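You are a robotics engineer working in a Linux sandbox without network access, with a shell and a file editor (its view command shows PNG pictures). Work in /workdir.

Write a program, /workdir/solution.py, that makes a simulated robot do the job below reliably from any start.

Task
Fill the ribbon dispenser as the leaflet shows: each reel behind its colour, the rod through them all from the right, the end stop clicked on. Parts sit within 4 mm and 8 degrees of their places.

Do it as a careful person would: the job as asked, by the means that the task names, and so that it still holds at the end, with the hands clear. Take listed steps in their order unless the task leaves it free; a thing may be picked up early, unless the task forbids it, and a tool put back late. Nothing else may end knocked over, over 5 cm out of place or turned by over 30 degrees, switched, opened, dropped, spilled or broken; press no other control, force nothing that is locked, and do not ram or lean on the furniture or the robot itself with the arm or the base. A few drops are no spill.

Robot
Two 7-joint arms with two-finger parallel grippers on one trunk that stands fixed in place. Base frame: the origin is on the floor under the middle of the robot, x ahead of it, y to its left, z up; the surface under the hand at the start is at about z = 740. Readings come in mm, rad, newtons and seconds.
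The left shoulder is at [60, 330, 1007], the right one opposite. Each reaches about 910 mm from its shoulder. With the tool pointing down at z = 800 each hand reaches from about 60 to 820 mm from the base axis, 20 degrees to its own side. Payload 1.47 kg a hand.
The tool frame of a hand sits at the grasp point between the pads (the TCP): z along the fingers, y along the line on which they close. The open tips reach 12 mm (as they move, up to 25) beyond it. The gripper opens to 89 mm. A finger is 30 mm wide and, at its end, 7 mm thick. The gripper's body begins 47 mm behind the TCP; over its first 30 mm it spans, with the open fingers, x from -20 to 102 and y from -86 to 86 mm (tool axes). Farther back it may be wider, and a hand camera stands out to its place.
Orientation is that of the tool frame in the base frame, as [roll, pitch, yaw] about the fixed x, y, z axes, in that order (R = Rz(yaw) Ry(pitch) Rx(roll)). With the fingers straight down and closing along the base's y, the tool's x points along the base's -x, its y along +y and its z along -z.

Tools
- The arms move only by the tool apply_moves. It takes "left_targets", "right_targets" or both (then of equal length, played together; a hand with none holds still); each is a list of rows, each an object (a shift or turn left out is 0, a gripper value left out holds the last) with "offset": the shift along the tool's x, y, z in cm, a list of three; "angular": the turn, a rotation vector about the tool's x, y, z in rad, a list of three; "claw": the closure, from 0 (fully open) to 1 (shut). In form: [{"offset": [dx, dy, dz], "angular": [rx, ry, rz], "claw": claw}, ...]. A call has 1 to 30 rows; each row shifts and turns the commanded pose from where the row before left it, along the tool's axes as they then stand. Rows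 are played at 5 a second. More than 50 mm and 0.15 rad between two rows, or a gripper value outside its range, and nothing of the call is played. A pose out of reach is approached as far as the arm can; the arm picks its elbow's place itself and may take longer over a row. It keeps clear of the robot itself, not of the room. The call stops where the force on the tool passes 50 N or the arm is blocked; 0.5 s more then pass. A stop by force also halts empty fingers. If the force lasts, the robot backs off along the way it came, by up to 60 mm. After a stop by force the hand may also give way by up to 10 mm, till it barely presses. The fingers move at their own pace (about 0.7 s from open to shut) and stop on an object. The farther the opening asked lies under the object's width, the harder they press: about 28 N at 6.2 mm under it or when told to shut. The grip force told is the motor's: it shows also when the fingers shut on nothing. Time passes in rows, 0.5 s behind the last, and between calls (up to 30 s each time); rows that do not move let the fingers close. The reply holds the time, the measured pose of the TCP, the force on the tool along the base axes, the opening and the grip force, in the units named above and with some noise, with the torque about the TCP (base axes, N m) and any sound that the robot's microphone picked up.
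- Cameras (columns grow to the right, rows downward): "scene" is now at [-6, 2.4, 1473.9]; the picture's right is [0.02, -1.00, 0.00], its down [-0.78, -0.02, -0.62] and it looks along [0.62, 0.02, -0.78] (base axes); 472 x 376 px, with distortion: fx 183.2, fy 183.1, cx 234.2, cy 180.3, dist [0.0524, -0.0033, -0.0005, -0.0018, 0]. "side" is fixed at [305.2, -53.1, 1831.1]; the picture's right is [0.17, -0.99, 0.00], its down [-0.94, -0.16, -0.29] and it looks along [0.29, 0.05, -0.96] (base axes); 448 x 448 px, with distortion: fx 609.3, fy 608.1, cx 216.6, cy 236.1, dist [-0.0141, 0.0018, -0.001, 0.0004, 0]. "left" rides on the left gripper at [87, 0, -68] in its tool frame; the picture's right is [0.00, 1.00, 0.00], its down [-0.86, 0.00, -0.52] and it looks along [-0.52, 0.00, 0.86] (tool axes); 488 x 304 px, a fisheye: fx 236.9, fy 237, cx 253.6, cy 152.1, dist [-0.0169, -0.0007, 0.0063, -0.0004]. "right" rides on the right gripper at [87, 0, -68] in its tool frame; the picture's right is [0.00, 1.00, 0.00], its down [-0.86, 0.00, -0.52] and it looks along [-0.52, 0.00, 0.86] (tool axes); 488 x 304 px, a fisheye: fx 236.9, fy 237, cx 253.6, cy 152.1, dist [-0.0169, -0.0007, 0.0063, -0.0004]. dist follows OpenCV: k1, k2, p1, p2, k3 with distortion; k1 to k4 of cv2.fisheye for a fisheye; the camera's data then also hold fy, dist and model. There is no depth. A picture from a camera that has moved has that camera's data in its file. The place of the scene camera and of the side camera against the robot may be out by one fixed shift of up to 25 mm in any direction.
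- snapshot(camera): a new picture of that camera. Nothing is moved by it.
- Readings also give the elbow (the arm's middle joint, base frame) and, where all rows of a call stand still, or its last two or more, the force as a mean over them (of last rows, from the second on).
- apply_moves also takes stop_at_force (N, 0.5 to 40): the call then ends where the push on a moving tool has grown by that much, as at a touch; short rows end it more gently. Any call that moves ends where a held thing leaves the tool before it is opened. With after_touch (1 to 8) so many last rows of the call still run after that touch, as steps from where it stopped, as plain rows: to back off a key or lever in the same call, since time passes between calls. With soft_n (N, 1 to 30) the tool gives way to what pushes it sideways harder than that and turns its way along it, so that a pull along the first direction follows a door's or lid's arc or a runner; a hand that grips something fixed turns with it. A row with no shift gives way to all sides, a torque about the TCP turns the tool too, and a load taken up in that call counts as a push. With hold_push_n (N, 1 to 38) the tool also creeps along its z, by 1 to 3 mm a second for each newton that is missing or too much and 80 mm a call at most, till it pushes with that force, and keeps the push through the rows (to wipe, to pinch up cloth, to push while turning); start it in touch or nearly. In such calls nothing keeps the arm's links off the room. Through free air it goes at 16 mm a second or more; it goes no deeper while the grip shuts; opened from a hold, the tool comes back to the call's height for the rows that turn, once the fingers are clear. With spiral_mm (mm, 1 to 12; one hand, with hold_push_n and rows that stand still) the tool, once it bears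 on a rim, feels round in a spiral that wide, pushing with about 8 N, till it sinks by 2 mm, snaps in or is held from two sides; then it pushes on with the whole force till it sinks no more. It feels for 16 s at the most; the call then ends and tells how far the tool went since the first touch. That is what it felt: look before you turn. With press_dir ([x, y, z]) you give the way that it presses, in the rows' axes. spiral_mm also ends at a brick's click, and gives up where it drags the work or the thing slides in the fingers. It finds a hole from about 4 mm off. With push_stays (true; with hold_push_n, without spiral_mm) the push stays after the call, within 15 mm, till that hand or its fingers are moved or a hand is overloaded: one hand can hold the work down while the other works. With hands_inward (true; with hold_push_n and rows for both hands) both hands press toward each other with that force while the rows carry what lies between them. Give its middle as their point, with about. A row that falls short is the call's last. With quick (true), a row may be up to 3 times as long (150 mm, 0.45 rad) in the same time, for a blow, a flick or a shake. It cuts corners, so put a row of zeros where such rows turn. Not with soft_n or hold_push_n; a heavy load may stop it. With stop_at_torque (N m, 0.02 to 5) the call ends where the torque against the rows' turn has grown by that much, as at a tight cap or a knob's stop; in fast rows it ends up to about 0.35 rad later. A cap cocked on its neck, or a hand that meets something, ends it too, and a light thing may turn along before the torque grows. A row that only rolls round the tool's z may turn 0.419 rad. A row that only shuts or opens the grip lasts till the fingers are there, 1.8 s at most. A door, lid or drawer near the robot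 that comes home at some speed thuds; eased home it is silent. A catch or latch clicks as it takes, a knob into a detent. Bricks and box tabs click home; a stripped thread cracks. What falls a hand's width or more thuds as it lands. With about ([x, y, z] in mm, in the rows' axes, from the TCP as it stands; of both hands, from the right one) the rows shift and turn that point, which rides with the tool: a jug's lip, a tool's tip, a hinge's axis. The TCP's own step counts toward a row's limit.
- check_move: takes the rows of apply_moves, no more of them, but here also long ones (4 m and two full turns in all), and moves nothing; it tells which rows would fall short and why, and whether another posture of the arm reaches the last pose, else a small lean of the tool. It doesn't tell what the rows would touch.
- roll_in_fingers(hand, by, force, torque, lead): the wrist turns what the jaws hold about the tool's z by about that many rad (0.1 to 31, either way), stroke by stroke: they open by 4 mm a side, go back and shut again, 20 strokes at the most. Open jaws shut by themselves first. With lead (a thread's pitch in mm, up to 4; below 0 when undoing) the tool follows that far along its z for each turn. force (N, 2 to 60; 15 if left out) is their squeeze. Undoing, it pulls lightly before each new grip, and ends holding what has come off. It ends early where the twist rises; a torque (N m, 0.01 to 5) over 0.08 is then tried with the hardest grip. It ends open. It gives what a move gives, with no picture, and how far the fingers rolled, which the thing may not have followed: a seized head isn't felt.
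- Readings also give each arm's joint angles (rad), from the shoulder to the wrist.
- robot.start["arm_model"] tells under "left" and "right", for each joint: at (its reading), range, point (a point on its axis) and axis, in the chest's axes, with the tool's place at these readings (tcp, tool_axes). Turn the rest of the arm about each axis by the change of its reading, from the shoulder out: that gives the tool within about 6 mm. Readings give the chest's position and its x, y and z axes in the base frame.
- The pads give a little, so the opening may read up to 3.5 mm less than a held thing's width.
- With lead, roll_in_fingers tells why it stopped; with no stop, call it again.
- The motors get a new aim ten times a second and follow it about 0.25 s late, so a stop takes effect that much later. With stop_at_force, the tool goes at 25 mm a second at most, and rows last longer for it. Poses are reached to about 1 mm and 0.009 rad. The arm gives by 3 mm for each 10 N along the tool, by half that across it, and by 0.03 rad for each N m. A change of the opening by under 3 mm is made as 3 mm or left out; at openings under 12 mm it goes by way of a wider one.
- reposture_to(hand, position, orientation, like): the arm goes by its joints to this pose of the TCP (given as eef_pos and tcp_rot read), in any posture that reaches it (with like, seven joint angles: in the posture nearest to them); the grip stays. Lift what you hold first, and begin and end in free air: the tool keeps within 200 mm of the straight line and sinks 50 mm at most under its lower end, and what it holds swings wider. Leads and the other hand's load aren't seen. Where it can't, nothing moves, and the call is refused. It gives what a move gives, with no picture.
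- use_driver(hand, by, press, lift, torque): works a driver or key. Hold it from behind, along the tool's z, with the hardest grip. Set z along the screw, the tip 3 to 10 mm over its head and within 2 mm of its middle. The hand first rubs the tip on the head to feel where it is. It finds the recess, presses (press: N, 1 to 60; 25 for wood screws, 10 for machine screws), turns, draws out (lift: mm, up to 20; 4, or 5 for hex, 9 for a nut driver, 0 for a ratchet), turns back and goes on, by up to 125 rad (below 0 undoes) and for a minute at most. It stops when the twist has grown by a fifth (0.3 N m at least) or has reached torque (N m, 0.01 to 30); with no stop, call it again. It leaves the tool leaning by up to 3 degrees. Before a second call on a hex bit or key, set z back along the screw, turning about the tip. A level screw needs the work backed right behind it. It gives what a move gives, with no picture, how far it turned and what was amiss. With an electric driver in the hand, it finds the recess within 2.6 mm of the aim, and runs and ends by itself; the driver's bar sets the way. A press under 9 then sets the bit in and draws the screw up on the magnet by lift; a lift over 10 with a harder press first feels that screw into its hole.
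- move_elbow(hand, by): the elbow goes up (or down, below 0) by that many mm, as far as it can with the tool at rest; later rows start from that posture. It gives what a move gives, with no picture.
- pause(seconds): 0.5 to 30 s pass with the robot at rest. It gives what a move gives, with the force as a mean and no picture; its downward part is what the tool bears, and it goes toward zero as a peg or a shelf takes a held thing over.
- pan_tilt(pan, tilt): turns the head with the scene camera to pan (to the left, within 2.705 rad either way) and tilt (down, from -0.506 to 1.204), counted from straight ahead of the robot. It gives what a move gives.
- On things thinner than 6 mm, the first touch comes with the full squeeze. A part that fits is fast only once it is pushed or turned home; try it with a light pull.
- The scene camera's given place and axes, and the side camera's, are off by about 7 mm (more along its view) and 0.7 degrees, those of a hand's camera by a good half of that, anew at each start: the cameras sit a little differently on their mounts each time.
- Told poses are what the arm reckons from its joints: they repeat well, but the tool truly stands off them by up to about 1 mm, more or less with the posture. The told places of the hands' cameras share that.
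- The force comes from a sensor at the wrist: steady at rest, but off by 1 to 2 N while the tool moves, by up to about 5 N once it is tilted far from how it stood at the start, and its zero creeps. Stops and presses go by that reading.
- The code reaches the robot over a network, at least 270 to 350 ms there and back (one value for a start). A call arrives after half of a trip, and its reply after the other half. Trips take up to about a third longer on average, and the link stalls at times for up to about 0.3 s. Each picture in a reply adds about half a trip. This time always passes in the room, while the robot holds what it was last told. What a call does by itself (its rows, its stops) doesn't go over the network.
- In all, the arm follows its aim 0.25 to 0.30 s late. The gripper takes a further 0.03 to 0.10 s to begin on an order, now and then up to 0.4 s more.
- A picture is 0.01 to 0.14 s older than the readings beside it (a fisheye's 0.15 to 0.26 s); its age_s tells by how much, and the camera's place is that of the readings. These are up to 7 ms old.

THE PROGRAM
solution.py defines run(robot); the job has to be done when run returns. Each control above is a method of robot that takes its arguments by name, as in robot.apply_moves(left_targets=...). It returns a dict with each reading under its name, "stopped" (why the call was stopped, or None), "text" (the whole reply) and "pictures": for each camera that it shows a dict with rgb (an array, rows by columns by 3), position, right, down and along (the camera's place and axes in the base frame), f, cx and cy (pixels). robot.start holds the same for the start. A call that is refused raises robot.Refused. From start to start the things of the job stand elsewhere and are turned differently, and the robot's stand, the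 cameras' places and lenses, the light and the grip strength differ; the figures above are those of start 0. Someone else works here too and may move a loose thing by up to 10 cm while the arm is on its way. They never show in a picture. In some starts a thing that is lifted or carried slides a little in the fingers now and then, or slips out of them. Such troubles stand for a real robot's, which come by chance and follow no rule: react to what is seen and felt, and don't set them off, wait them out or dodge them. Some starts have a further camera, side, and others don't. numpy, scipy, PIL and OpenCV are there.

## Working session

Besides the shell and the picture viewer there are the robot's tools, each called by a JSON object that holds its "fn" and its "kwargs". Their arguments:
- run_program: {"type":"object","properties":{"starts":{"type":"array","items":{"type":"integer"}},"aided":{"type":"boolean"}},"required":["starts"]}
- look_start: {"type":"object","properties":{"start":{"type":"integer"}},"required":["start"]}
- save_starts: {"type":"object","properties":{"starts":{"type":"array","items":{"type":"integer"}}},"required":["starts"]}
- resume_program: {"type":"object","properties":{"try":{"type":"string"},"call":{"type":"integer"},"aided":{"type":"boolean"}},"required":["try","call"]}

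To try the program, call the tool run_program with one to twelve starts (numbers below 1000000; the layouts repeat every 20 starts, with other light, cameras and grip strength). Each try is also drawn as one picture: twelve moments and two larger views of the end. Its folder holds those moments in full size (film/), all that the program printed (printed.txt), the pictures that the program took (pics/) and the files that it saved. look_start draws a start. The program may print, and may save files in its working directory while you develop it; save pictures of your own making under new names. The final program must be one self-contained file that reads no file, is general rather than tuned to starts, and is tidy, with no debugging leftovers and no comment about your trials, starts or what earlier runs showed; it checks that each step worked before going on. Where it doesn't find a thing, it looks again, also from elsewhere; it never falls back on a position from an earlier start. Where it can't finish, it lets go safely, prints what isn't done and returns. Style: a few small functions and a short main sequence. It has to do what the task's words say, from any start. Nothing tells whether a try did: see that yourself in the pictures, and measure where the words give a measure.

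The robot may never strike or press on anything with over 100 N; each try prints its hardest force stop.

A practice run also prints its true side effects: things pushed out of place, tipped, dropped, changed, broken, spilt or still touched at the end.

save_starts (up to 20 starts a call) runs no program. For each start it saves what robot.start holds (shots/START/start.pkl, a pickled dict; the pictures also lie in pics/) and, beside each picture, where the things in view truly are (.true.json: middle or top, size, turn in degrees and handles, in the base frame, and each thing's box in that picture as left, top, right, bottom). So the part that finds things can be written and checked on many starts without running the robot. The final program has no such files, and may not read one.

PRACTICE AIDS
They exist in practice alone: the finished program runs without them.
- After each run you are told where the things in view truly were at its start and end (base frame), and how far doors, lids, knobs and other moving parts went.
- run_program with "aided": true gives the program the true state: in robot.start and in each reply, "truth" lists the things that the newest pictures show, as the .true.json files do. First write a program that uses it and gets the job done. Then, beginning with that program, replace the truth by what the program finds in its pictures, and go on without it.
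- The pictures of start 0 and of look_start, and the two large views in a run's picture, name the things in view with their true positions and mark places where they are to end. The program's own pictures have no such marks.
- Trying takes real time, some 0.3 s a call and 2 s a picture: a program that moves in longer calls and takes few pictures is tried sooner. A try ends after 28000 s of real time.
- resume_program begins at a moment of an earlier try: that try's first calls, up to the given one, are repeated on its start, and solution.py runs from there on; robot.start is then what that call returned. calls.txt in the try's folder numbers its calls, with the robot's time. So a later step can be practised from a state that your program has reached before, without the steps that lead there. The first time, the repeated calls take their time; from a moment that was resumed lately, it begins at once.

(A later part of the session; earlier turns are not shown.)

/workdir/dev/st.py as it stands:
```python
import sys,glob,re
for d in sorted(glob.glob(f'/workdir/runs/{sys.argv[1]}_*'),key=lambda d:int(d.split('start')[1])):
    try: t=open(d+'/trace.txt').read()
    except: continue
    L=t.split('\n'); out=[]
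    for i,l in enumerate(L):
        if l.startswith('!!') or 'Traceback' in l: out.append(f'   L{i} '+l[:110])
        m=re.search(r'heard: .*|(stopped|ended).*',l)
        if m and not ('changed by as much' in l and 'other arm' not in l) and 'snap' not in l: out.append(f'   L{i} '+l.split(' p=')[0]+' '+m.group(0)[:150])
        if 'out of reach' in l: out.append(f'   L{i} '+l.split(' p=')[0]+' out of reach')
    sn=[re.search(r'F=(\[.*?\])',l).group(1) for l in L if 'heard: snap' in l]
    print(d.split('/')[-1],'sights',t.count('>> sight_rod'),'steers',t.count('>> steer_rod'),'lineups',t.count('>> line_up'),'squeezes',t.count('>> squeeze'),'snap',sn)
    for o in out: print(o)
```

{"fn": "run_program", "kwargs": {"starts": [58,53,60,61,62,63,66,67,68,69,70,71], "aided": true}}

```text
start 58: the program ran to its end; ended at 503 s after 275 calls; force stops 0; side effects: none; picture: runs/016_start58/film.png
truly, at the start (base frame, mm): ribbon dispenser middle [637.0, -5.0, 780.0], turned 131.0 degrees; pink satin reel middle [646.0, 320.0, 775.0], turned 113.0 degrees; yellow satin reel middle [668.0, 270.0, 775.0], turned 113.0 degrees; red satin reel middle [689.0, 219.0, 775.0], turned 113.0 degrees; purple satin reel middle [682.0, -176.0, 775.0], turned 109.0 degrees; green satin reel middle [700.0, -228.0, 775.0], turned 109.0 degrees; blue satin reel middle [719.0, -280.0, 775.0], turned 110.0 degrees; dispenser rod middle [461.0, -129.0, 768.0], turned -4.0 degrees; end stop middle [430.0, 87.0, 759.0], turned 164.0 degrees; notions box middle [380.0, 672.0, 800.0], turned 0.0 degrees; rod rest middle [461.0, -124.0, 755.0], turned -93.0 degrees; paper bag pack middle [645.0, 610.0, 755.0], turned -88.0 degrees; cap rest middle [431.0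, 87.0, 746.0], turned -105.0 degrees; reel holder middle [700.0, -228.0, 746.0], turned -71.0 degrees
truly, at the end (base frame, mm): ribbon dispenser middle [578.0, -10.0, 780.0], turned -93.0 degrees; pink satin reel middle [587.0, 29.0, 798.0], turned 142.0 degrees; yellow satin reel middle [586.0, 3.0, 798.0], turned 104.0 degrees; red satin reel middle [589.0, 53.0, 798.0], turned 177.0 degrees; purple satin reel middle [583.0, -75.0, 798.0], turned 177.0 degrees; green satin reel middle [585.0, -24.0, 798.0], turned 174.0 degrees; blue satin reel middle [584.0, -50.0, 798.0], turned 177.0 degrees; dispenser rod middle [585.0, -16.0, 799.0], turned -3.0 degrees; end stop middle [590.0, 89.0, 799.0], turned 177.0 degrees; reel holder middle [668.0, 270.0, 746.0], turned -67.0 degrees; rod rest middle [461.0, -124.0, 755.0], turned -93.0 degrees; reel holder middle [703.0, -227.0, 746.0], turned -71.0 degrees; cap rest middle [430.0, 87.0, 746.0], turned -105.0 degrees; paper bag pack middle [645.0, 610.0, 755.0], turned -88.0 degrees; tissue paper pack middle [645.0, -610.0, 752.0], turned -93.0 degrees; notions box middle [380.0, 672.0, 800.0], turned 0.0 degrees
The dispenser is filled.

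start 53: the program ran to its end; ended at 523 s after 269 calls; force stops 0; side effects: none; picture: runs/016_start53/film.png
truly, at the start (base frame, mm): ribbon dispenser middle [609.0, 43.0, 780.0], turned -33.0 degrees; pink satin reel middle [644.0, 340.0, 775.0], turned 73.0 degrees; yellow satin reel middle [628.0, 287.0, 775.0], turned 73.0 degrees; red satin reel middle [612.0, 235.0, 775.0], turned 74.0 degrees; purple satin reel middle [645.0, -239.0, 775.0], turned 87.0 degrees; green satin reel middle [642.0, -294.0, 775.0], turned 87.0 degrees; blue satin reel middle [640.0, -349.0, 775.0], turned 87.0 degrees; dispenser rod middle [534.0, -223.0, 768.0], turned 3.0 degrees; end stop middle [435.0, 79.0, 759.0], turned -141.0 degrees; rod rest middle [533.0, -217.0, 755.0], turned -87.0 degrees; cap rest middle [435.0, 79.0, 746.0], turned -51.0 degrees; reel holder middle [642.0, -294.0, 746.0], turned -93.0 degrees
truly, at the end (base frame, mm): ribbon dispenser middle [569.0, 16.0, 780.0], turned -90.0 degrees; pink satin reel middle [576.0, 57.0, 798.0], turned 1.0 degrees; yellow satin reel middle [576.0, 29.0, 798.0], turned -180.0 degrees; red satin reel middle [576.0, 82.0, 798.0], turned 0.0 degrees; purple satin reel middle [577.0, -47.0, 798.0], turned 0.0 degrees; green satin reel middle [576.0, 4.0, 798.0], turned 0.0 degrees; blue satin reel middle [576.0, -21.0, 798.0], turned 0.0 degrees; dispenser rod middle [575.0, 11.0, 799.0], turned 0.0 degrees; end stop middle [575.0, 116.0, 799.0], turned -180.0 degrees; rod rest middle [534.0, -217.0, 755.0], turned -87.0 degrees; reel holder middle [630.0, 287.0, 746.0], turned -107.0 degrees; reel holder middle [646.0, -294.0, 746.0], turned -93.0 degrees; cap rest middle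 [435.0, 79.0, 746.0], turned -51.0 degrees; paper bag pack middle [645.0, 610.0, 755.0], turned -88.0 degrees; tissue paper pack middle [645.0, -610.0, 752.0], turned -93.0 degrees; notions box middle [380.0, 672.0, 800.0], turned 0.0 degrees
The dispenser is filled.

start 60: the program ran to its end; ended at 528 s after 272 calls; force stops 0; side effects: none; picture: runs/016_start60/film.png
truly, at the start (base frame, mm): ribbon dispenser middle [623.0, 29.0, 780.0], turned -15.0 degrees; pink satin reel middle [655.0, 303.0, 775.0], turned 58.0 degrees; yellow satin reel middle [626.0, 256.0, 775.0], turned 58.0 degrees; red satin reel middle [597.0, 210.0, 775.0], turned 58.0 degrees; purple satin reel middle [651.0, -145.0, 775.0], turned 86.0 degrees; green satin reel middle [647.0, -199.0, 775.0], turned 86.0 degrees; blue satin reel middle [643.0, -254.0, 775.0], turned 86.0 degrees; dispenser rod middle [419.0, -177.0, 768.0], turned -14.0 degrees; end stop middle [464.0, 134.0, 759.0], turned -178.0 degrees; rod rest middle [419.0, -172.0, 755.0], turned -104.0 degrees; reel holder middle [647.0, -199.0, 746.0], turned -94.0 degrees; cap rest middle [465.0, 134.0, 746.0], turned -87.0 degrees; reel holder middle [626.0, 256.0, 746.0], turned -122.0 degrees; tissue paper pack middle [595.0, -560.0, 752.0], turned -93.0 degrees
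truly, at the end (base frame, mm): ribbon dispenser middle [558.0, 3.0, 780.0], turned -90.0 degrees; pink satin reel middle [565.0, 41.0, 798.0], turned 180.0 degrees; yellow satin reel middle [565.0, 15.0, 798.0], turned 180.0 degrees; red satin reel middle [565.0, 66.0, 798.0], turned 180.0 degrees; purple satin reel middle [565.0, -62.0, 798.0], turned 180.0 degrees; green satin reel middle [565.0, -10.0, 798.0], turned 180.0 degrees; blue satin reel middle [565.0, -36.0, 798.0], turned 180.0 degrees; dispenser rod middle [565.0, -3.0, 799.0], turned 0.0 degrees; end stop middle [565.0, 102.0, 799.0], turned 180.0 degrees; reel holder middle [624.0, 257.0, 746.0], turned -123.0 degrees; rod rest middle [419.0, -172.0, 755.0], turned -104.0 degrees; reel holder middle [646.0, -199.0, 746.0], turned -94.0 degrees; cap rest middle [463.0, 134.0, 746.0], turned -87.0 degrees; tissue paper pack middle [595.0, -560.0, 752.0], turned -93.0 degrees; notions box middle [330.0, -622.0, 800.0], turned -180.0 degrees; paper bag pack middle [595.0, 660.0, 755.0], turned -88.0 degrees
The dispenser is filled.

start 61: the program ran to its end; ended at 505 s after 269 calls; force stops 0; side effects: none; picture: runs/016_start61/film.png
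truly, at the start (base frame, mm): ribbon dispenser middle [629.0, -1.0, 780.0], turned -33.0 degrees; pink satin reel middle [672.0, 296.0, 775.0], turned 54.0 degrees; yellow satin reel middle [640.0, 251.0, 775.0], turned 54.0 degrees; red satin reel middle [609.0, 207.0, 775.0], turned 55.0 degrees; purple satin reel middle [597.0, -179.0, 775.0], turned 126.0 degrees; green satin reel middle [629.0, -223.0, 775.0], turned 126.0 degrees; blue satin reel middle [661.0, -268.0, 775.0], turned 126.0 degrees; dispenser rod middle [477.0, -291.0, 768.0], turned -10.0 degrees; end stop middle [425.0, 84.0, 759.0], turned 179.0 degrees; cap rest middle [426.0, 84.0, 746.0], turned -90.0 degrees; rod rest middle [477.0, -285.0, 755.0], turned -100.0 degrees; reel holder middle [640.0, 251.0, 746.0], turned -126.0 degrees; reel holder middle [629.0, -223.0, 746.0], turned -54.0 degrees
truly, at the end (base frame, mm): ribbon dispenser middle [581.0, 5.0, 780.0], turned -90.0 degrees; pink satin reel middle [588.0, 46.0, 798.0], turned 180.0 degrees; yellow satin reel middle [588.0, 20.0, 798.0], turned 0.0 degrees; red satin reel middle [588.0, 71.0, 798.0], turned 0.0 degrees; purple satin reel middle [588.0, -60.0, 798.0], turned 0.0 degrees; green satin reel middle [588.0, -7.0, 798.0], turned 0.0 degrees; blue satin reel middle [588.0, -33.0, 798.0], turned 0.0 degrees; dispenser rod middle [588.0, 0.0, 799.0], turned 0.0 degrees; end stop middle [588.0, 105.0, 799.0], turned 180.0 degrees; rod rest middle [478.0, -285.0, 755.0], turned -100.0 degrees; reel holder middle [640.0, 252.0, 746.0], turned -126.0 degrees; reel holder middle [630.0, -223.0, 746.0], turned -54.0 degrees; cap rest middle [424.0, 84.0, 746.0], turned -90.0 degrees; paper bag pack middle [645.0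, 610.0, 755.0], turned -88.0 degrees; tissue paper pack middle [645.0, -610.0, 752.0], turned -93.0 degrees; notions box middle [380.0, 672.0, 800.0], turned 0.0 degrees
The dispenser is filled.

start 62: the program ran to its end; ended at 559 s after 293 calls; force stops 0; side effects: none; picture: runs/016_start62/film.png
truly, at the start (base frame, mm): ribbon dispenser middle [641.0, -78.0, 780.0], turned 175.0 degrees; pink satin reel middle [635.0, 295.0, 775.0], turned 119.0 degrees; yellow satin reel middle [662.0, 247.0, 775.0], turned 119.0 degrees; red satin reel middle [689.0, 199.0, 775.0], turned 119.0 degrees; purple satin reel middle [566.0, -228.0, 775.0], turned 60.0 degrees; green satin reel middle [539.0, -276.0, 775.0], turned 60.0 degrees; blue satin reel middle [512.0, -323.0, 775.0], turned 60.0 degrees; dispenser rod middle [409.0, -218.0, 768.0], turned 4.0 degrees; end stop middle [501.0, 106.0, 759.0], turned -146.0 degrees; notions box middle [380.0, 622.0, 800.0], turned 0.0 degrees; rod rest middle [408.0, -213.0, 755.0], turned -86.0 degrees; paper bag pack middle [645.0, 560.0, 755.0], turned -88.0 degrees; reel holder middle [539.0, -276.0, 746.0], turned -120.0 degrees
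truly, at the end (base frame, mm): ribbon dispenser middle [533.0, -58.0, 780.0], turned -90.0 degrees; pink satin reel middle [540.0, -20.0, 798.0], turned 180.0 degrees; yellow satin reel middle [540.0, -45.0, 798.0], turned 180.0 degrees; red satin reel middle [541.0, 7.0, 798.0], turned 180.0 degrees; purple satin reel middle [540.0, -125.0, 798.0], turned 180.0 degrees; green satin reel middle [540.0, -72.0, 798.0], turned 180.0 degrees; blue satin reel middle [540.0, -97.0, 798.0], turned 180.0 degrees; dispenser rod middle [540.0, -64.0, 799.0], turned 0.0 degrees; end stop middle [540.0, 41.0, 799.0], turned 180.0 degrees; reel holder middle [537.0, -275.0, 746.0], turned -120.0 degrees; rod rest middle [408.0, -213.0, 755.0], turned -86.0 degrees; reel holder middle [661.0, 246.0, 746.0], turned -61.0 degrees; cap rest middle [501.0, 106.0, 746.0], turned -55.0 degrees; paper bag pack middle [645.0, 560.0, 755.0], turned -88.0 degrees; notions box middle [380.0, 622.0, 800.0], turned 0.0 degrees; tissue paper pack middle [645.0, -660.0, 752.0], turned -93.0 degrees
The dispenser is filled.

start 63: the program ran to its end; ended at 523 s after 268 calls; force stops 0; side effects: none; picture: runs/016_start63/film.png
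truly, at the start (base frame, mm): ribbon dispenser middle [500.0, 55.0, 780.0], turned -169.0 degrees; pink satin reel middle [602.0, 319.0, 775.0], turned 110.0 degrees; yellow satin reel middle [621.0, 268.0, 775.0], turned 110.0 degrees; red satin reel middle [641.0, 216.0, 775.0], turned 111.0 degrees; purple satin reel middle [630.0, -125.0, 775.0], turned 98.0 degrees; green satin reel middle [638.0, -179.0, 775.0], turned 98.0 degrees; blue satin reel middle [647.0, -234.0, 775.0], turned 98.0 degrees; dispenser rod middle [441.0, -150.0, 768.0], turned 14.0 degrees; end stop middle [475.0, 195.0, 759.0], turned -149.0 degrees; rod rest middle [439.0, -145.0, 755.0], turned -76.0 degrees; cap rest middle [476.0, 195.0, 746.0], turned -58.0 degrees; reel holder middle [638.0, -179.0, 746.0], turned -82.0 degrees; reel holder middle [621.0, 268.0, 746.0], turned -70.0 degrees
truly, at the end (base frame, mm): ribbon dispenser middle [533.0, 33.0, 780.0], turned -90.0 degrees; pink satin reel middle [540.0, 71.0, 798.0], turned 180.0 degrees; yellow satin reel middle [540.0, 45.0, 798.0], turned 180.0 degrees; red satin reel middle [541.0, 99.0, 798.0], turned 180.0 degrees; purple satin reel middle [540.0, -32.0, 798.0], turned 180.0 degrees; green satin reel middle [540.0, 20.0, 798.0], turned 180.0 degrees; blue satin reel middle [540.0, -6.0, 798.0], turned 180.0 degrees; dispenser rod middle [540.0, 27.0, 799.0], turned -1.0 degrees; end stop middle [541.0, 132.0, 799.0], turned 179.0 degrees; reel holder middle [620.0, 268.0, 746.0], turned -69.0 degrees; cap rest middle [475.0, 194.0, 746.0], turned -58.0 degrees; rod rest middle [439.0, -145.0, 755.0], turned -76.0 degrees; reel holder middle [639.0, -179.0, 746.0], turned -82.0 degrees; paper bag pack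 middle [645.0, 610.0, 755.0], turned -88.0 degrees; tissue paper pack middle [645.0, -610.0, 752.0], turned -93.0 degrees; notions box middle [380.0, 672.0, 800.0], turned 0.0 degrees
The dispenser is filled.

start 66: the program ran to its end; ended at 515 s after 266 calls; force stops 0; side effects: none; picture: runs/016_start66/film.png
truly, at the start (base frame, mm): ribbon dispenser middle [484.0, -43.0, 780.0], turned 66.0 degrees; pink satin reel middle [566.0, 235.0, 775.0], turned 87.0 degrees; yellow satin reel middle [563.0, 181.0, 775.0], turned 87.0 degrees; red satin reel middle [561.0, 126.0, 775.0], turned 87.0 degrees; purple satin reel middle [531.0, -316.0, 775.0], turned 90.0 degrees; green satin reel middle [531.0, -371.0, 775.0], turned 90.0 degrees; blue satin reel middle [530.0, -426.0, 775.0], turned 90.0 degrees; dispenser rod middle [425.0, -339.0, 768.0], turned 6.0 degrees; end stop middle [461.0, 156.0, 759.0], turned -146.0 degrees; cap rest middle [462.0, 156.0, 746.0], turned -55.0 degrees; reel holder middle [531.0, -371.0, 746.0], turned -90.0 degrees; reel holder middle [563.0, 181.0, 746.0], turned -93.0 degrees; rod rest middle [423.0, -333.0, 755.0], turned -84.0 degrees; leaflet middle [800.0, -105.0, 873.0], turned -99.0 degrees; tissue paper pack middle [595.0, -660.0, 752.0], turned -93.0 degrees
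truly, at the end (base frame, mm): ribbon dispenser middle [486.0, -28.0, 780.0], turned -90.0 degrees; pink satin reel middle [493.0, 10.0, 798.0], turned 0.0 degrees; yellow satin reel middle [493.0, -15.0, 798.0], turned 0.0 degrees; red satin reel middle [493.0, 36.0, 798.0], turned 0.0 degrees; purple satin reel middle [493.0, -92.0, 798.0], turned 0.0 degrees; green satin reel middle [493.0, -41.0, 798.0], turned -180.0 degrees; blue satin reel middle [493.0, -67.0, 798.0], turned 144.0 degrees; dispenser rod middle [493.0, -34.0, 799.0], turned 0.0 degrees; end stop middle [492.0, 72.0, 799.0], turned -180.0 degrees; reel holder middle [530.0, -371.0, 746.0], turned -91.0 degrees; rod rest middle [423.0, -333.0, 755.0], turned -84.0 degrees; reel holder middle [564.0, 180.0, 746.0], turned -93.0 degrees; cap rest middle [460.0, 155.0, 746.0], turned -55.0 degrees; paper bag pack middle [595.0, 560.0, 755.0], turned -88.0 degrees; notions box middle [330.0, 622.0, 800.0], turned 0.0 degrees; tissue paper pack middle [595.0, -660.0, 752.0], turned -93.0 degrees
The dispenser is filled.

start 67: the program ran to its end; ended at 525 s after 282 calls; force stops 0; side effects: none; picture: runs/016_start67/film.png
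truly, at the start (base frame, mm): ribbon dispenser middle [633.0, -4.0, 780.0], turned -103.0 degrees; pink satin reel middle [696.0, 341.0, 775.0], turned 108.0 degrees; yellow satin reel middle [713.0, 289.0, 775.0], turned 109.0 degrees; red satin reel middle [731.0, 237.0, 775.0], turned 109.0 degrees; purple satin reel middle [708.0, -182.0, 775.0], turned 102.0 degrees; green satin reel middle [719.0, -236.0, 775.0], turned 102.0 degrees; blue satin reel middle [731.0, -290.0, 775.0], turned 102.0 degrees; dispenser rod middle [589.0, -310.0, 768.0], turned 7.0 degrees; end stop middle [513.0, 138.0, 759.0], turned 161.0 degrees; notions box middle [430.0, 672.0, 800.0], turned 0.0 degrees; notions box middle [430.0, -672.0, 800.0], turned 180.0 degrees; paper bag pack middle [695.0, 610.0, 755.0], turned -88.0 degrees
truly, at the end (base frame, mm): ribbon dispenser middle [520.0, -5.0, 780.0], turned -90.0 degrees; pink satin reel middle [528.0, 34.0, 798.0], turned 180.0 degrees; yellow satin reel middle [527.0, 8.0, 798.0], turned 180.0 degrees; red satin reel middle [527.0, 59.0, 798.0], turned 180.0 degrees; purple satin reel middle [527.0, -69.0, 798.0], turned 180.0 degrees; green satin reel middle [527.0, -18.0, 798.0], turned 180.0 degrees; blue satin reel middle [527.0, -44.0, 798.0], turned 180.0 degrees; dispenser rod middle [527.0, -11.0, 799.0], turned 0.0 degrees; end stop middle [527.0, 95.0, 799.0], turned 180.0 degrees; rod rest middle [588.0, -304.0, 755.0], turned -83.0 degrees; cap rest middle [513.0, 139.0, 746.0], turned -108.0 degrees; reel holder middle [713.0, 289.0, 746.0], turned -71.0 degrees; reel holder middle [723.0, -236.0, 746.0], turned -78.0 degrees; notions box middle [430.0, 672.0, 800.0], turned 0.0 degrees; notions box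 middle [430.0, -672.0, 800.0], turned 180.0 degrees; paper bag pack middle [695.0, 610.0, 755.0], turned -88.0 degrees
The dispenser is filled.

start 68: the program ran to its end; ended at 581 s after 300 calls; force stops 0; side effects: none; picture: runs/016_start68/film.png
truly, at the start (base frame, mm): ribbon dispenser middle [522.0, 72.0, 780.0], turned -112.0 degrees; pink satin reel middle [549.0, 335.0, 775.0], turned 102.0 degrees; yellow satin reel middle [561.0, 281.0, 775.0], turned 102.0 degrees; red satin reel middle [572.0, 228.0, 775.0], turned 102.0 degrees; purple satin reel middle [674.0, -203.0, 775.0], turned 54.0 degrees; green satin reel middle [642.0, -247.0, 775.0], turned 54.0 degrees; blue satin reel middle [610.0, -292.0, 775.0], turned 54.0 degrees; dispenser rod middle [473.0, -162.0, 768.0], turned 20.0 degrees; end stop middle [357.0, 133.0, 759.0], turned -178.0 degrees; notions box middle [330.0, -622.0, 800.0], turned 180.0 degrees; cap rest middle [357.0, 133.0, 746.0], turned -87.0 degrees; reel holder middle [561.0, 281.0, 746.0], turned -78.0 degrees; tissue paper pack middle [595.0, -560.0, 752.0], turned -93.0 degrees; leaflet middle [738.0, 185.0, 873.0], turned -88.0 degrees; rod rest middle [470.0, -157.0, 755.0], turned -70.0 degrees
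truly, at the end (base frame, mm): ribbon dispenser middle [509.0, 67.0, 780.0], turned -90.0 degrees; pink satin reel middle [516.0, 106.0, 798.0], turned 180.0 degrees; yellow satin reel middle [516.0, 79.0, 798.0], turned 180.0 degrees; red satin reel middle [516.0, 133.0, 798.0], turned 0.0 degrees; purple satin reel middle [516.0, 2.0, 798.0], turned 180.0 degrees; green satin reel middle [516.0, 54.0, 798.0], turned 180.0 degrees; blue satin reel middle [516.0, 27.0, 798.0], turned 0.0 degrees; dispenser rod middle [516.0, 61.0, 799.0], turned 0.0 degrees; end stop middle [516.0, 166.0, 799.0], turned 180.0 degrees; reel holder middle [559.0, 281.0, 746.0], turned -78.0 degrees; reel holder middle [642.0, -247.0, 746.0], turned -126.0 degrees; rod rest middle [470.0, -157.0, 755.0], turned -70.0 degrees; leaflet middle [738.0, 185.0, 873.0], turned -88.0 degrees; tissue paper pack middle [595.0, -560.0, 752.0], turned -93.0 degrees; cap rest middle [357.0, 133.0, 746.0], turned -87.0 degrees; notions box middle [330.0, -622.0, 800.0], turned 180.0 degrees
Trouble: the left camera does not see the strip steadily.
The dispenser is filled.

start 69: the program ran to its end; ended at 533 s after 277 calls; force stops 0; side effects: none; picture: runs/016_start69/film.png
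truly, at the start (base frame, mm): ribbon dispenser middle [525.0, 52.0, 780.0], turned -179.0 degrees; pink satin reel middle [607.0, 302.0, 775.0], turned 116.0 degrees; yellow satin reel middle [631.0, 252.0, 775.0], turned 116.0 degrees; red satin reel middle [655.0, 203.0, 775.0], turned 116.0 degrees; purple satin reel middle [698.0, -236.0, 775.0], turned 123.0 degrees; green satin reel middle [728.0, -282.0, 775.0], turned 123.0 degrees; blue satin reel middle [758.0, -328.0, 775.0], turned 123.0 degrees; dispenser rod middle [522.0, -225.0, 768.0], turned 27.0 degrees; end stop middle [407.0, 183.0, 759.0], turned 161.0 degrees; cap rest middle [407.0, 183.0, 746.0], turned -108.0 degrees; rod rest middle [519.0, -220.0, 755.0], turned -63.0 degrees; reel holder middle [631.0, 252.0, 746.0], turned -64.0 degrees
truly, at the end (base frame, mm): ribbon dispenser middle [509.0, 30.0, 780.0], turned -90.0 degrees; pink satin reel middle [516.0, 71.0, 798.0], turned -180.0 degrees; yellow satin reel middle [517.0, 45.0, 798.0], turned -180.0 degrees; red satin reel middle [516.0, 97.0, 798.0], turned -180.0 degrees; purple satin reel middle [517.0, -33.0, 798.0], turned -180.0 degrees; green satin reel middle [516.0, 18.0, 798.0], turned -180.0 degrees; blue satin reel middle [516.0, -8.0, 798.0], turned -180.0 degrees; dispenser rod middle [516.0, 25.0, 799.0], turned 0.0 degrees; end stop middle [515.0, 130.0, 799.0], turned -180.0 degrees; rod rest middle [519.0, -220.0, 755.0], turned -63.0 degrees; reel holder middle [631.0, 252.0, 746.0], turned -64.0 degrees; cap rest middle [409.0, 183.0, 746.0], turned -108.0 degrees; reel holder middle [727.0, -282.0, 746.0], turned -57.0 degrees; paper bag pack middle [645.0, 610.0, 755.0], turned -88.0 degrees; tissue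 paper pack middle [645.0, -610.0, 752.0], turned -93.0 degrees; notions box middle [380.0, 672.0, 800.0], turned 0.0 degrees
The dispenser is filled.

start 70: the program ran to its end; ended at 552 s after 280 calls; force stops 0; side effects: none; picture: runs/016_start70/film.png
truly, at the start (base frame, mm): ribbon dispenser middle [660.0, -18.0, 780.0], turned -144.0 degrees; pink satin reel middle [689.0, 296.0, 775.0], turned 112.0 degrees; yellow satin reel middle [710.0, 245.0, 775.0], turned 112.0 degrees; red satin reel middle [731.0, 194.0, 775.0], turned 113.0 degrees; purple satin reel middle [581.0, -194.0, 775.0], turned 91.0 degrees; green satin reel middle [582.0, -249.0, 775.0], turned 91.0 degrees; blue satin reel middle [582.0, -304.0, 775.0], turned 91.0 degrees; dispenser rod middle [466.0, -264.0, 768.0], turned -11.0 degrees; end stop middle [465.0, 177.0, 759.0], turned -163.0 degrees; notions box middle [380.0, 672.0, 800.0], turned 0.0 degrees; rod rest middle [467.0, -258.0, 755.0], turned -101.0 degrees; paper bag pack middle [645.0, 610.0, 755.0], turned -88.0 degrees; reel holder middle [582.0, -249.0, 746.0], turned -89.0 degrees
truly, at the end (base frame, mm): ribbon dispenser middle [521.0, 7.0, 780.0], turned -90.0 degrees; pink satin reel middle [528.0, 47.0, 798.0], turned 0.0 degrees; yellow satin reel middle [528.0, 20.0, 798.0], turned 0.0 degrees; red satin reel middle [529.0, 73.0, 798.0], turned 180.0 degrees; purple satin reel middle [528.0, -58.0, 798.0], turned 0.0 degrees; green satin reel middle [528.0, -6.0, 798.0], turned 0.0 degrees; blue satin reel middle [528.0, -33.0, 798.0], turned 0.0 degrees; dispenser rod middle [528.0, 1.0, 799.0], turned 0.0 degrees; end stop middle [528.0, 106.0, 799.0], turned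 180.0 degrees; rod rest middle [467.0, -259.0, 755.0], turned -101.0 degrees; reel holder middle [584.0, -249.0, 746.0], turned -89.0 degrees; cap rest middle [465.0, 177.0, 746.0], turned -72.0 degrees; reel holder middle [711.0, 245.0, 746.0], turned -68.0 degrees; paper bag pack middle [645.0, 610.0, 755.0], turned -88.0 degrees; tissue paper pack middle [645.0, -610.0, 752.0], turned -93.0 degrees; notions box middle [380.0, 672.0, 800.0], turned 0.0 degrees
The dispenser is filled.

start 71: the program ran to its end; ended at 588 s after 308 calls; force stops 0; side effects: none; picture: runs/016_start71/film.png
truly, at the start (base frame, mm): ribbon dispenser middle [542.0, 79.0, 780.0], turned -1.0 degrees; pink satin reel middle [671.0, 363.0, 775.0], turned 61.0 degrees; yellow satin reel middle [645.0, 315.0, 775.0], turned 61.0 degrees; red satin reel middle [618.0, 267.0, 775.0], turned 61.0 degrees; purple satin reel middle [534.0, -30.0, 775.0], turned 75.0 degrees; green satin reel middle [520.0, -83.0, 775.0], turned 75.0 degrees; blue satin reel middle [506.0, -136.0, 775.0], turned 75.0 degrees; dispenser rod middle [389.0, -134.0, 768.0], turned -8.0 degrees; end stop middle [382.0, 229.0, 759.0], turned 160.0 degrees; cap rest middle [382.0, 229.0, 746.0], turned -109.0 degrees; reel holder middle [645.0, 315.0, 746.0], turned -119.0 degrees; rod rest middle [389.0, -128.0, 755.0], turned -98.0 degrees; reel holder middle [520.0, -83.0, 746.0], turned -105.0 degrees; leaflet middle [867.0, 171.0, 873.0], turned -100.0 degrees
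truly, at the end (base frame, mm): ribbon dispenser middle [600.0, 112.0, 780.0], turned -89.0 degrees; pink satin reel middle [607.0, 151.0, 798.0], turned 1.0 degrees; yellow satin reel middle [607.0, 125.0, 798.0], turned 1.0 degrees; red satin reel middle [606.0, 176.0, 798.0], turned 1.0 degrees; purple satin reel middle [608.0, 47.0, 798.0], turned -179.0 degrees; green satin reel middle [607.0, 100.0, 798.0], turned -179.0 degrees; blue satin reel middle [607.0, 73.0, 798.0], turned 1.0 degrees; dispenser rod middle [607.0, 106.0, 799.0], turned 0.0 degrees; end stop middle [606.0, 212.0, 799.0], turned -180.0 degrees; reel holder middle [646.0, 314.0, 746.0], turned -118.0 degrees; cap rest middle [382.0, 229.0, 746.0], turned -109.0 degrees; tissue paper pack middle [595.0, -510.0, 752.0], turned -93.0 degrees; rod rest middle [388.0, -128.0, 755.0], turned -98.0 degrees; notions box middle [330.0, -572.0, 800.0], turned -180.0 degrees; reel holder middle [519.0, -83.0, 746.0], turned -104.0 degrees; leaflet middle [867.0, 171.0, 873.0], turned -100.0 degrees
Trouble: the left camera does not see the strip steadily.
The dispenser is filled.
```

```bash
cd /workdir; ls; ls dev; wc -l dev/p_*.py; python3 dev/st.py 016
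```

```text
dev
pics
runs
shots
solution.py
start0
v
base0.py
build.sh
c1.py
cam0.py
e1.py
e2.py
e3.py
e4.py
e5.py
edit.py
kin.py
lay.py
lib.py
logwrap.py
m1.pkl
m1.py
m2.py
m3.py
old_task_012.py
old_task_013.py
old_task_014.py
p_geo.py
p_hand.py
p_see.py
p_task.py
rect.py
res.sh
sheet.py
st.py
t1.py
t10.py
t11.py
t12.py
t13.py
t14.py
t2.py
t20.py
t21.py
t22.py
t23.py
t24.py
t25.py
t26.py
t27.py
t28.py
t29.py
t3.py
t30.py
t30b.py
t31.py
t32.py
t33.py
t34.py
t35.py
t36.py
t37.py
t38.py
t39.py
t4.py
t5.py
t6.py
t7.py
t8.py
t9.py
tr.sh
   54 dev/p_geo.py
  133 dev/p_hand.py
  286 dev/p_see.py
  427 dev/p_task.py
  900 total
016_start53 sights 1 steers 1 lineups 7 squeezes 1 snap ['[-5.3, 24.3, 6.8]']
016_start58 sights 1 steers 1 lineups 7 squeezes 1 snap ['[-0.6, 14.7, 2.8]']
016_start60 sights 1 steers 1 lineups 7 squeezes 1 snap ['[-4.8, 21.6, 6.5]']
016_start61 sights 1 steers 1 lineups 7 squeezes 1 snap ['[-7.2, 30.4, 8.9]']
016_start62 sights 1 steers 1 lineups 9 squeezes 1 snap ['[-3.5, 20.3, 5.7]']
016_start63 sights 1 steers 1 lineups 7 squeezes 1 snap ['[-2.9, 19.7, 5.5]']
016_start66 sights 1 steers 1 lineups 7 squeezes 1 snap ['[-2.2, 18.9, 4.9]']
016_start67 sights 1 steers 1 lineups 7 squeezes 1 snap ['[-3.7, 26.9, 7.4]']
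016_start68 sights 1 steers 1 lineups 7 squeezes 1 snap ['[-2.6, 32.8, 6.9]']
   L52 !! FAILED in calibrate the left camera does not see the strip steadily
016_start69 sights 1 steers 1 lineups 8 squeezes 1 snap ['[-2.8, 20.4, 4.7]']
016_start70 sights 1 steers 1 lineups 8 squeezes 1 snap ['[-4.5, 26.1, 7.2]']
016_start71 sights 1 steers 1 lineups 7 squeezes 1 snap ['[-2.6, 22.0, 2.2]']
   L79 !! FAILED in calibrate the left camera does not see the strip steadily
   L132 #82 t=172.3 apply r[6] out of reach
```

```bash
cd /workdir; cat dev/p_geo.py dev/p_hand.py
```

```text
from collections import namedtuple
from contextlib import suppress

import cv2
import numpy as np
from numpy.linalg import inv, norm
from scipy import ndimage
from scipy.optimize import least_squares
from scipy.spatial.transform import Rotation, Slerp

TABLE = 740.0
COLOURS = ['red', 'pink', 'yellow', 'green', 'blue', 'purple']
PITCH = 26.0


# ---------------------------------------------------------------- poses

def frame(place=(0, 0, 0), axes=np.eye(3)):
    pose = np.eye(4)
    pose[:3, :3], pose[:3, 3] = axes, place
    return pose


def shift(x=0.0, y=0.0, z=0.0):
    return frame((x, y, z))


def turn(axis, degrees):
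    return frame(axes=Rotation.from_euler(axis, degrees, degrees=True).as_matrix())


def nudge(six):
    return frame(six[:3], Rotation.from_rotvec(np.radians(six[3:])).as_matrix())


def apply(pose, points):
    return np.asarray(points) @ pose[:3, :3].T + pose[:3, 3]


def heading(pose):
    return np.degrees(np.arctan2(pose[1, 0], pose[0, 0]))


def wrap(degrees):
    return (degrees + 180) % 360 - 180


def gap(a, b):
    """Distance and angle between two poses."""
    angle = Rotation.from_matrix(a[:3, :3].T @ b[:3, :3]).magnitude()
    return norm(a[:3, 3] - b[:3, 3]), np.degrees(angle)


DOWN = turn('y', 180)


# ---------------------------------------------------------------- hands

FULL_WIDTH = 88.8
CRUISE = TABLE + 155


class Hand:
    """One arm: keeps the pose it was last told (aim) and the last readings."""

    def __init__(self, robot, name):
        self.robot, self.name = robot, name
        self.side = 1 if name == 'left' else -1
        self.mount = np.eye(4)
        self.source = None
        self.read(robot.start)
        self.aim = self.pose

    def read(self, reply):
        self.pose = frame(reply[self.name + '_eef_pos'], Rotation.from_euler('xyz', reply[self.name + '_tcp_rot']).as_matrix())
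        self.width = reply[self.name + '_width']
        self.force = np.array(reply[self.name + '_force'])

    def look(self):
        return View(self.robot.snapshot(camera=self.name)['pictures'][self.name], self)

    def from_shoulder(self, pose):
        return pose[:2, 3] - [60, 330 * self.side]

    def bearing(self, pose):
        x, y = self.from_shoulder(pose)
        return np.degrees(np.arctan2(y, x))

    def twist(self, pose):
        """The wrist's turn, 0 to 360 degrees, counted from its stop where the camera faces the shoulder."""
        return (heading(pose @ DOWN) - self.bearing(pose)) % 360

    def facing(self, pose):
        """The pose or its reverse, whichever leaves the camera on this hand's side of a tool that points down on it."""
        return min(pose, pose @ turn('z', 180), key=lambda each: abs(self.twist(each @ DOWN) - 180 - 70 * self.side))

    def between(self, start, goal, step):
        """Poses along the straight way to the goal, turning so that the wrist does not meet its stop."""
        first, last = (self.twist(pose) + self.bearing(pose) for pose in (start, goal))
        tilts = [turn('z', -first) @ start, turn('z', -last) @ goal]
        angle = abs(last - first) + gap(*tilts)[1]
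        count = int(max(gap(start, goal)[0] / step, angle / min(7.5, step / 4))) + 1
        tilt = Slerp([0, 1], Rotation.from_matrix([pose[:3, :3] for pose in tilts]))
        return [shift(*start[:3, 3] + t * (goal - start)[:3, 3]) @ turn('z', first + t * (last - first)) @ frame(axes=tilt(t).as_matrix())
                for t in np.linspace(0, 1, count + 1)[1:]]

    def rows(self, path, step):
        poses = [self.aim]
        for goal in path:
            poses += self.between(poses[-1], goal, step)
        steps = [inv(a) @ b for a, b in zip(poses, poses[1:])]
        return [{'offset': (s[:3, 3] / 10).tolist(), 'angular': Rotation.from_matrix(s[:3, :3]).as_rotvec().tolist()} for s in steps]

    def note(self, reply):
        """Takes in the reply to a move; tells whether the move ran to its end."""
        self.read(reply)
        if reply['stopped'] or 'out of reach' in reply['text']:
            self.aim = self.pose
            return False
        return True

    def move(self, *path, step=40, width=None, **options):
        rows = self.rows(path, step) + [{'offset': [0, 0, 0]}] * 2
        if width is not None:
            rows[0]['claw'] = 1 - width / FULL_WIDTH
        self.aim = path[-1]
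        return all(self.note(self.robot.apply_moves(**{self.name + '_targets': rows[i:i + 30]}, **options)) for i in range(0, len(rows), 30))

    def settle(self, goal, **options):
        """Moves there, and corrects what the readings show to be left over."""
        for _ in range(3):
            if not self.move(goal, **options):
                return False
            if abs(self.pose - goal)[:3, 3].max() < 0.7 and gap(self.pose, goal)[1] < 0.45:
                break
            self.aim = self.pose
        return True

    def travel(self, goal, **options):
        """Goes up, across above everything on the table, and down."""
        lifted = [shift(z=CRUISE - pose[2, 3]) @ pose for pose in (self.aim, goal) if pose[2, 3] < CRUISE - 5]
        return self.move(*lifted, goal, **options)

    def rise(self, by):
        return self.move(shift(z=by) @ self.aim, step=25)

    def back_off(self):
        """Leaves an end of the dispenser: a little toward the camera's side, then up."""
        self.move(self.aim @ shift(7), step=5)
        self.rise(85)

    def feel(self, goal, force, step=5):
        """Moves there slowly and stops at a touch; gives the way that is left."""
        self.move(goal, step=step, stop_at_force=force)
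        return gap(self.pose, goal)[0]

    def let_go(self, clearance=18):
        self.grip(min(self.width + clearance, FULL_WIDTH))
        self.source = None

    def put_back(self):
        """Sets down what the fingers still hold, where they took it."""
        if self.source is not None and self.width > 8:
            self.travel(shift(z=30) @ self.source, step=25)
            self.feel(self.source, 3)
            self.let_go()
        self.source = None

    def grip(self, width):
        self.note(self.robot.apply_moves(**{self.name + '_targets': [{'claw': 1 - width / FULL_WIDTH}]}))

    def lookout(self, x=500, y=340):
        return shift(x, y * self.side, TABLE + 250) @ turn('z', -90 * self.side) @ turn('y', 15) @ DOWN

    def unfold(self):
        """Takes a posture from which the table is in reach, if the arm finds a way there."""
        pose = self.lookout()
        with suppress(self.robot.Refused):
            self.read(self.robot.reposture_to(hand=self.name, position=pose[:3, 3].tolist(), like=[0.2, 0, -0.1, 1.9, 0.25, 1.2, 1.57],
                                              orientation=Rotation.from_matrix(pose[:3, :3]).as_euler('xyz').tolist()))
        self.aim = self.pose

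    def retire(self):
        if gap(self.aim, self.lookout())[0] > 5:
            self.travel(self.lookout())
        if self.width < FULL_WIDTH - 5:
            self.grip(FULL_WIDTH)
```

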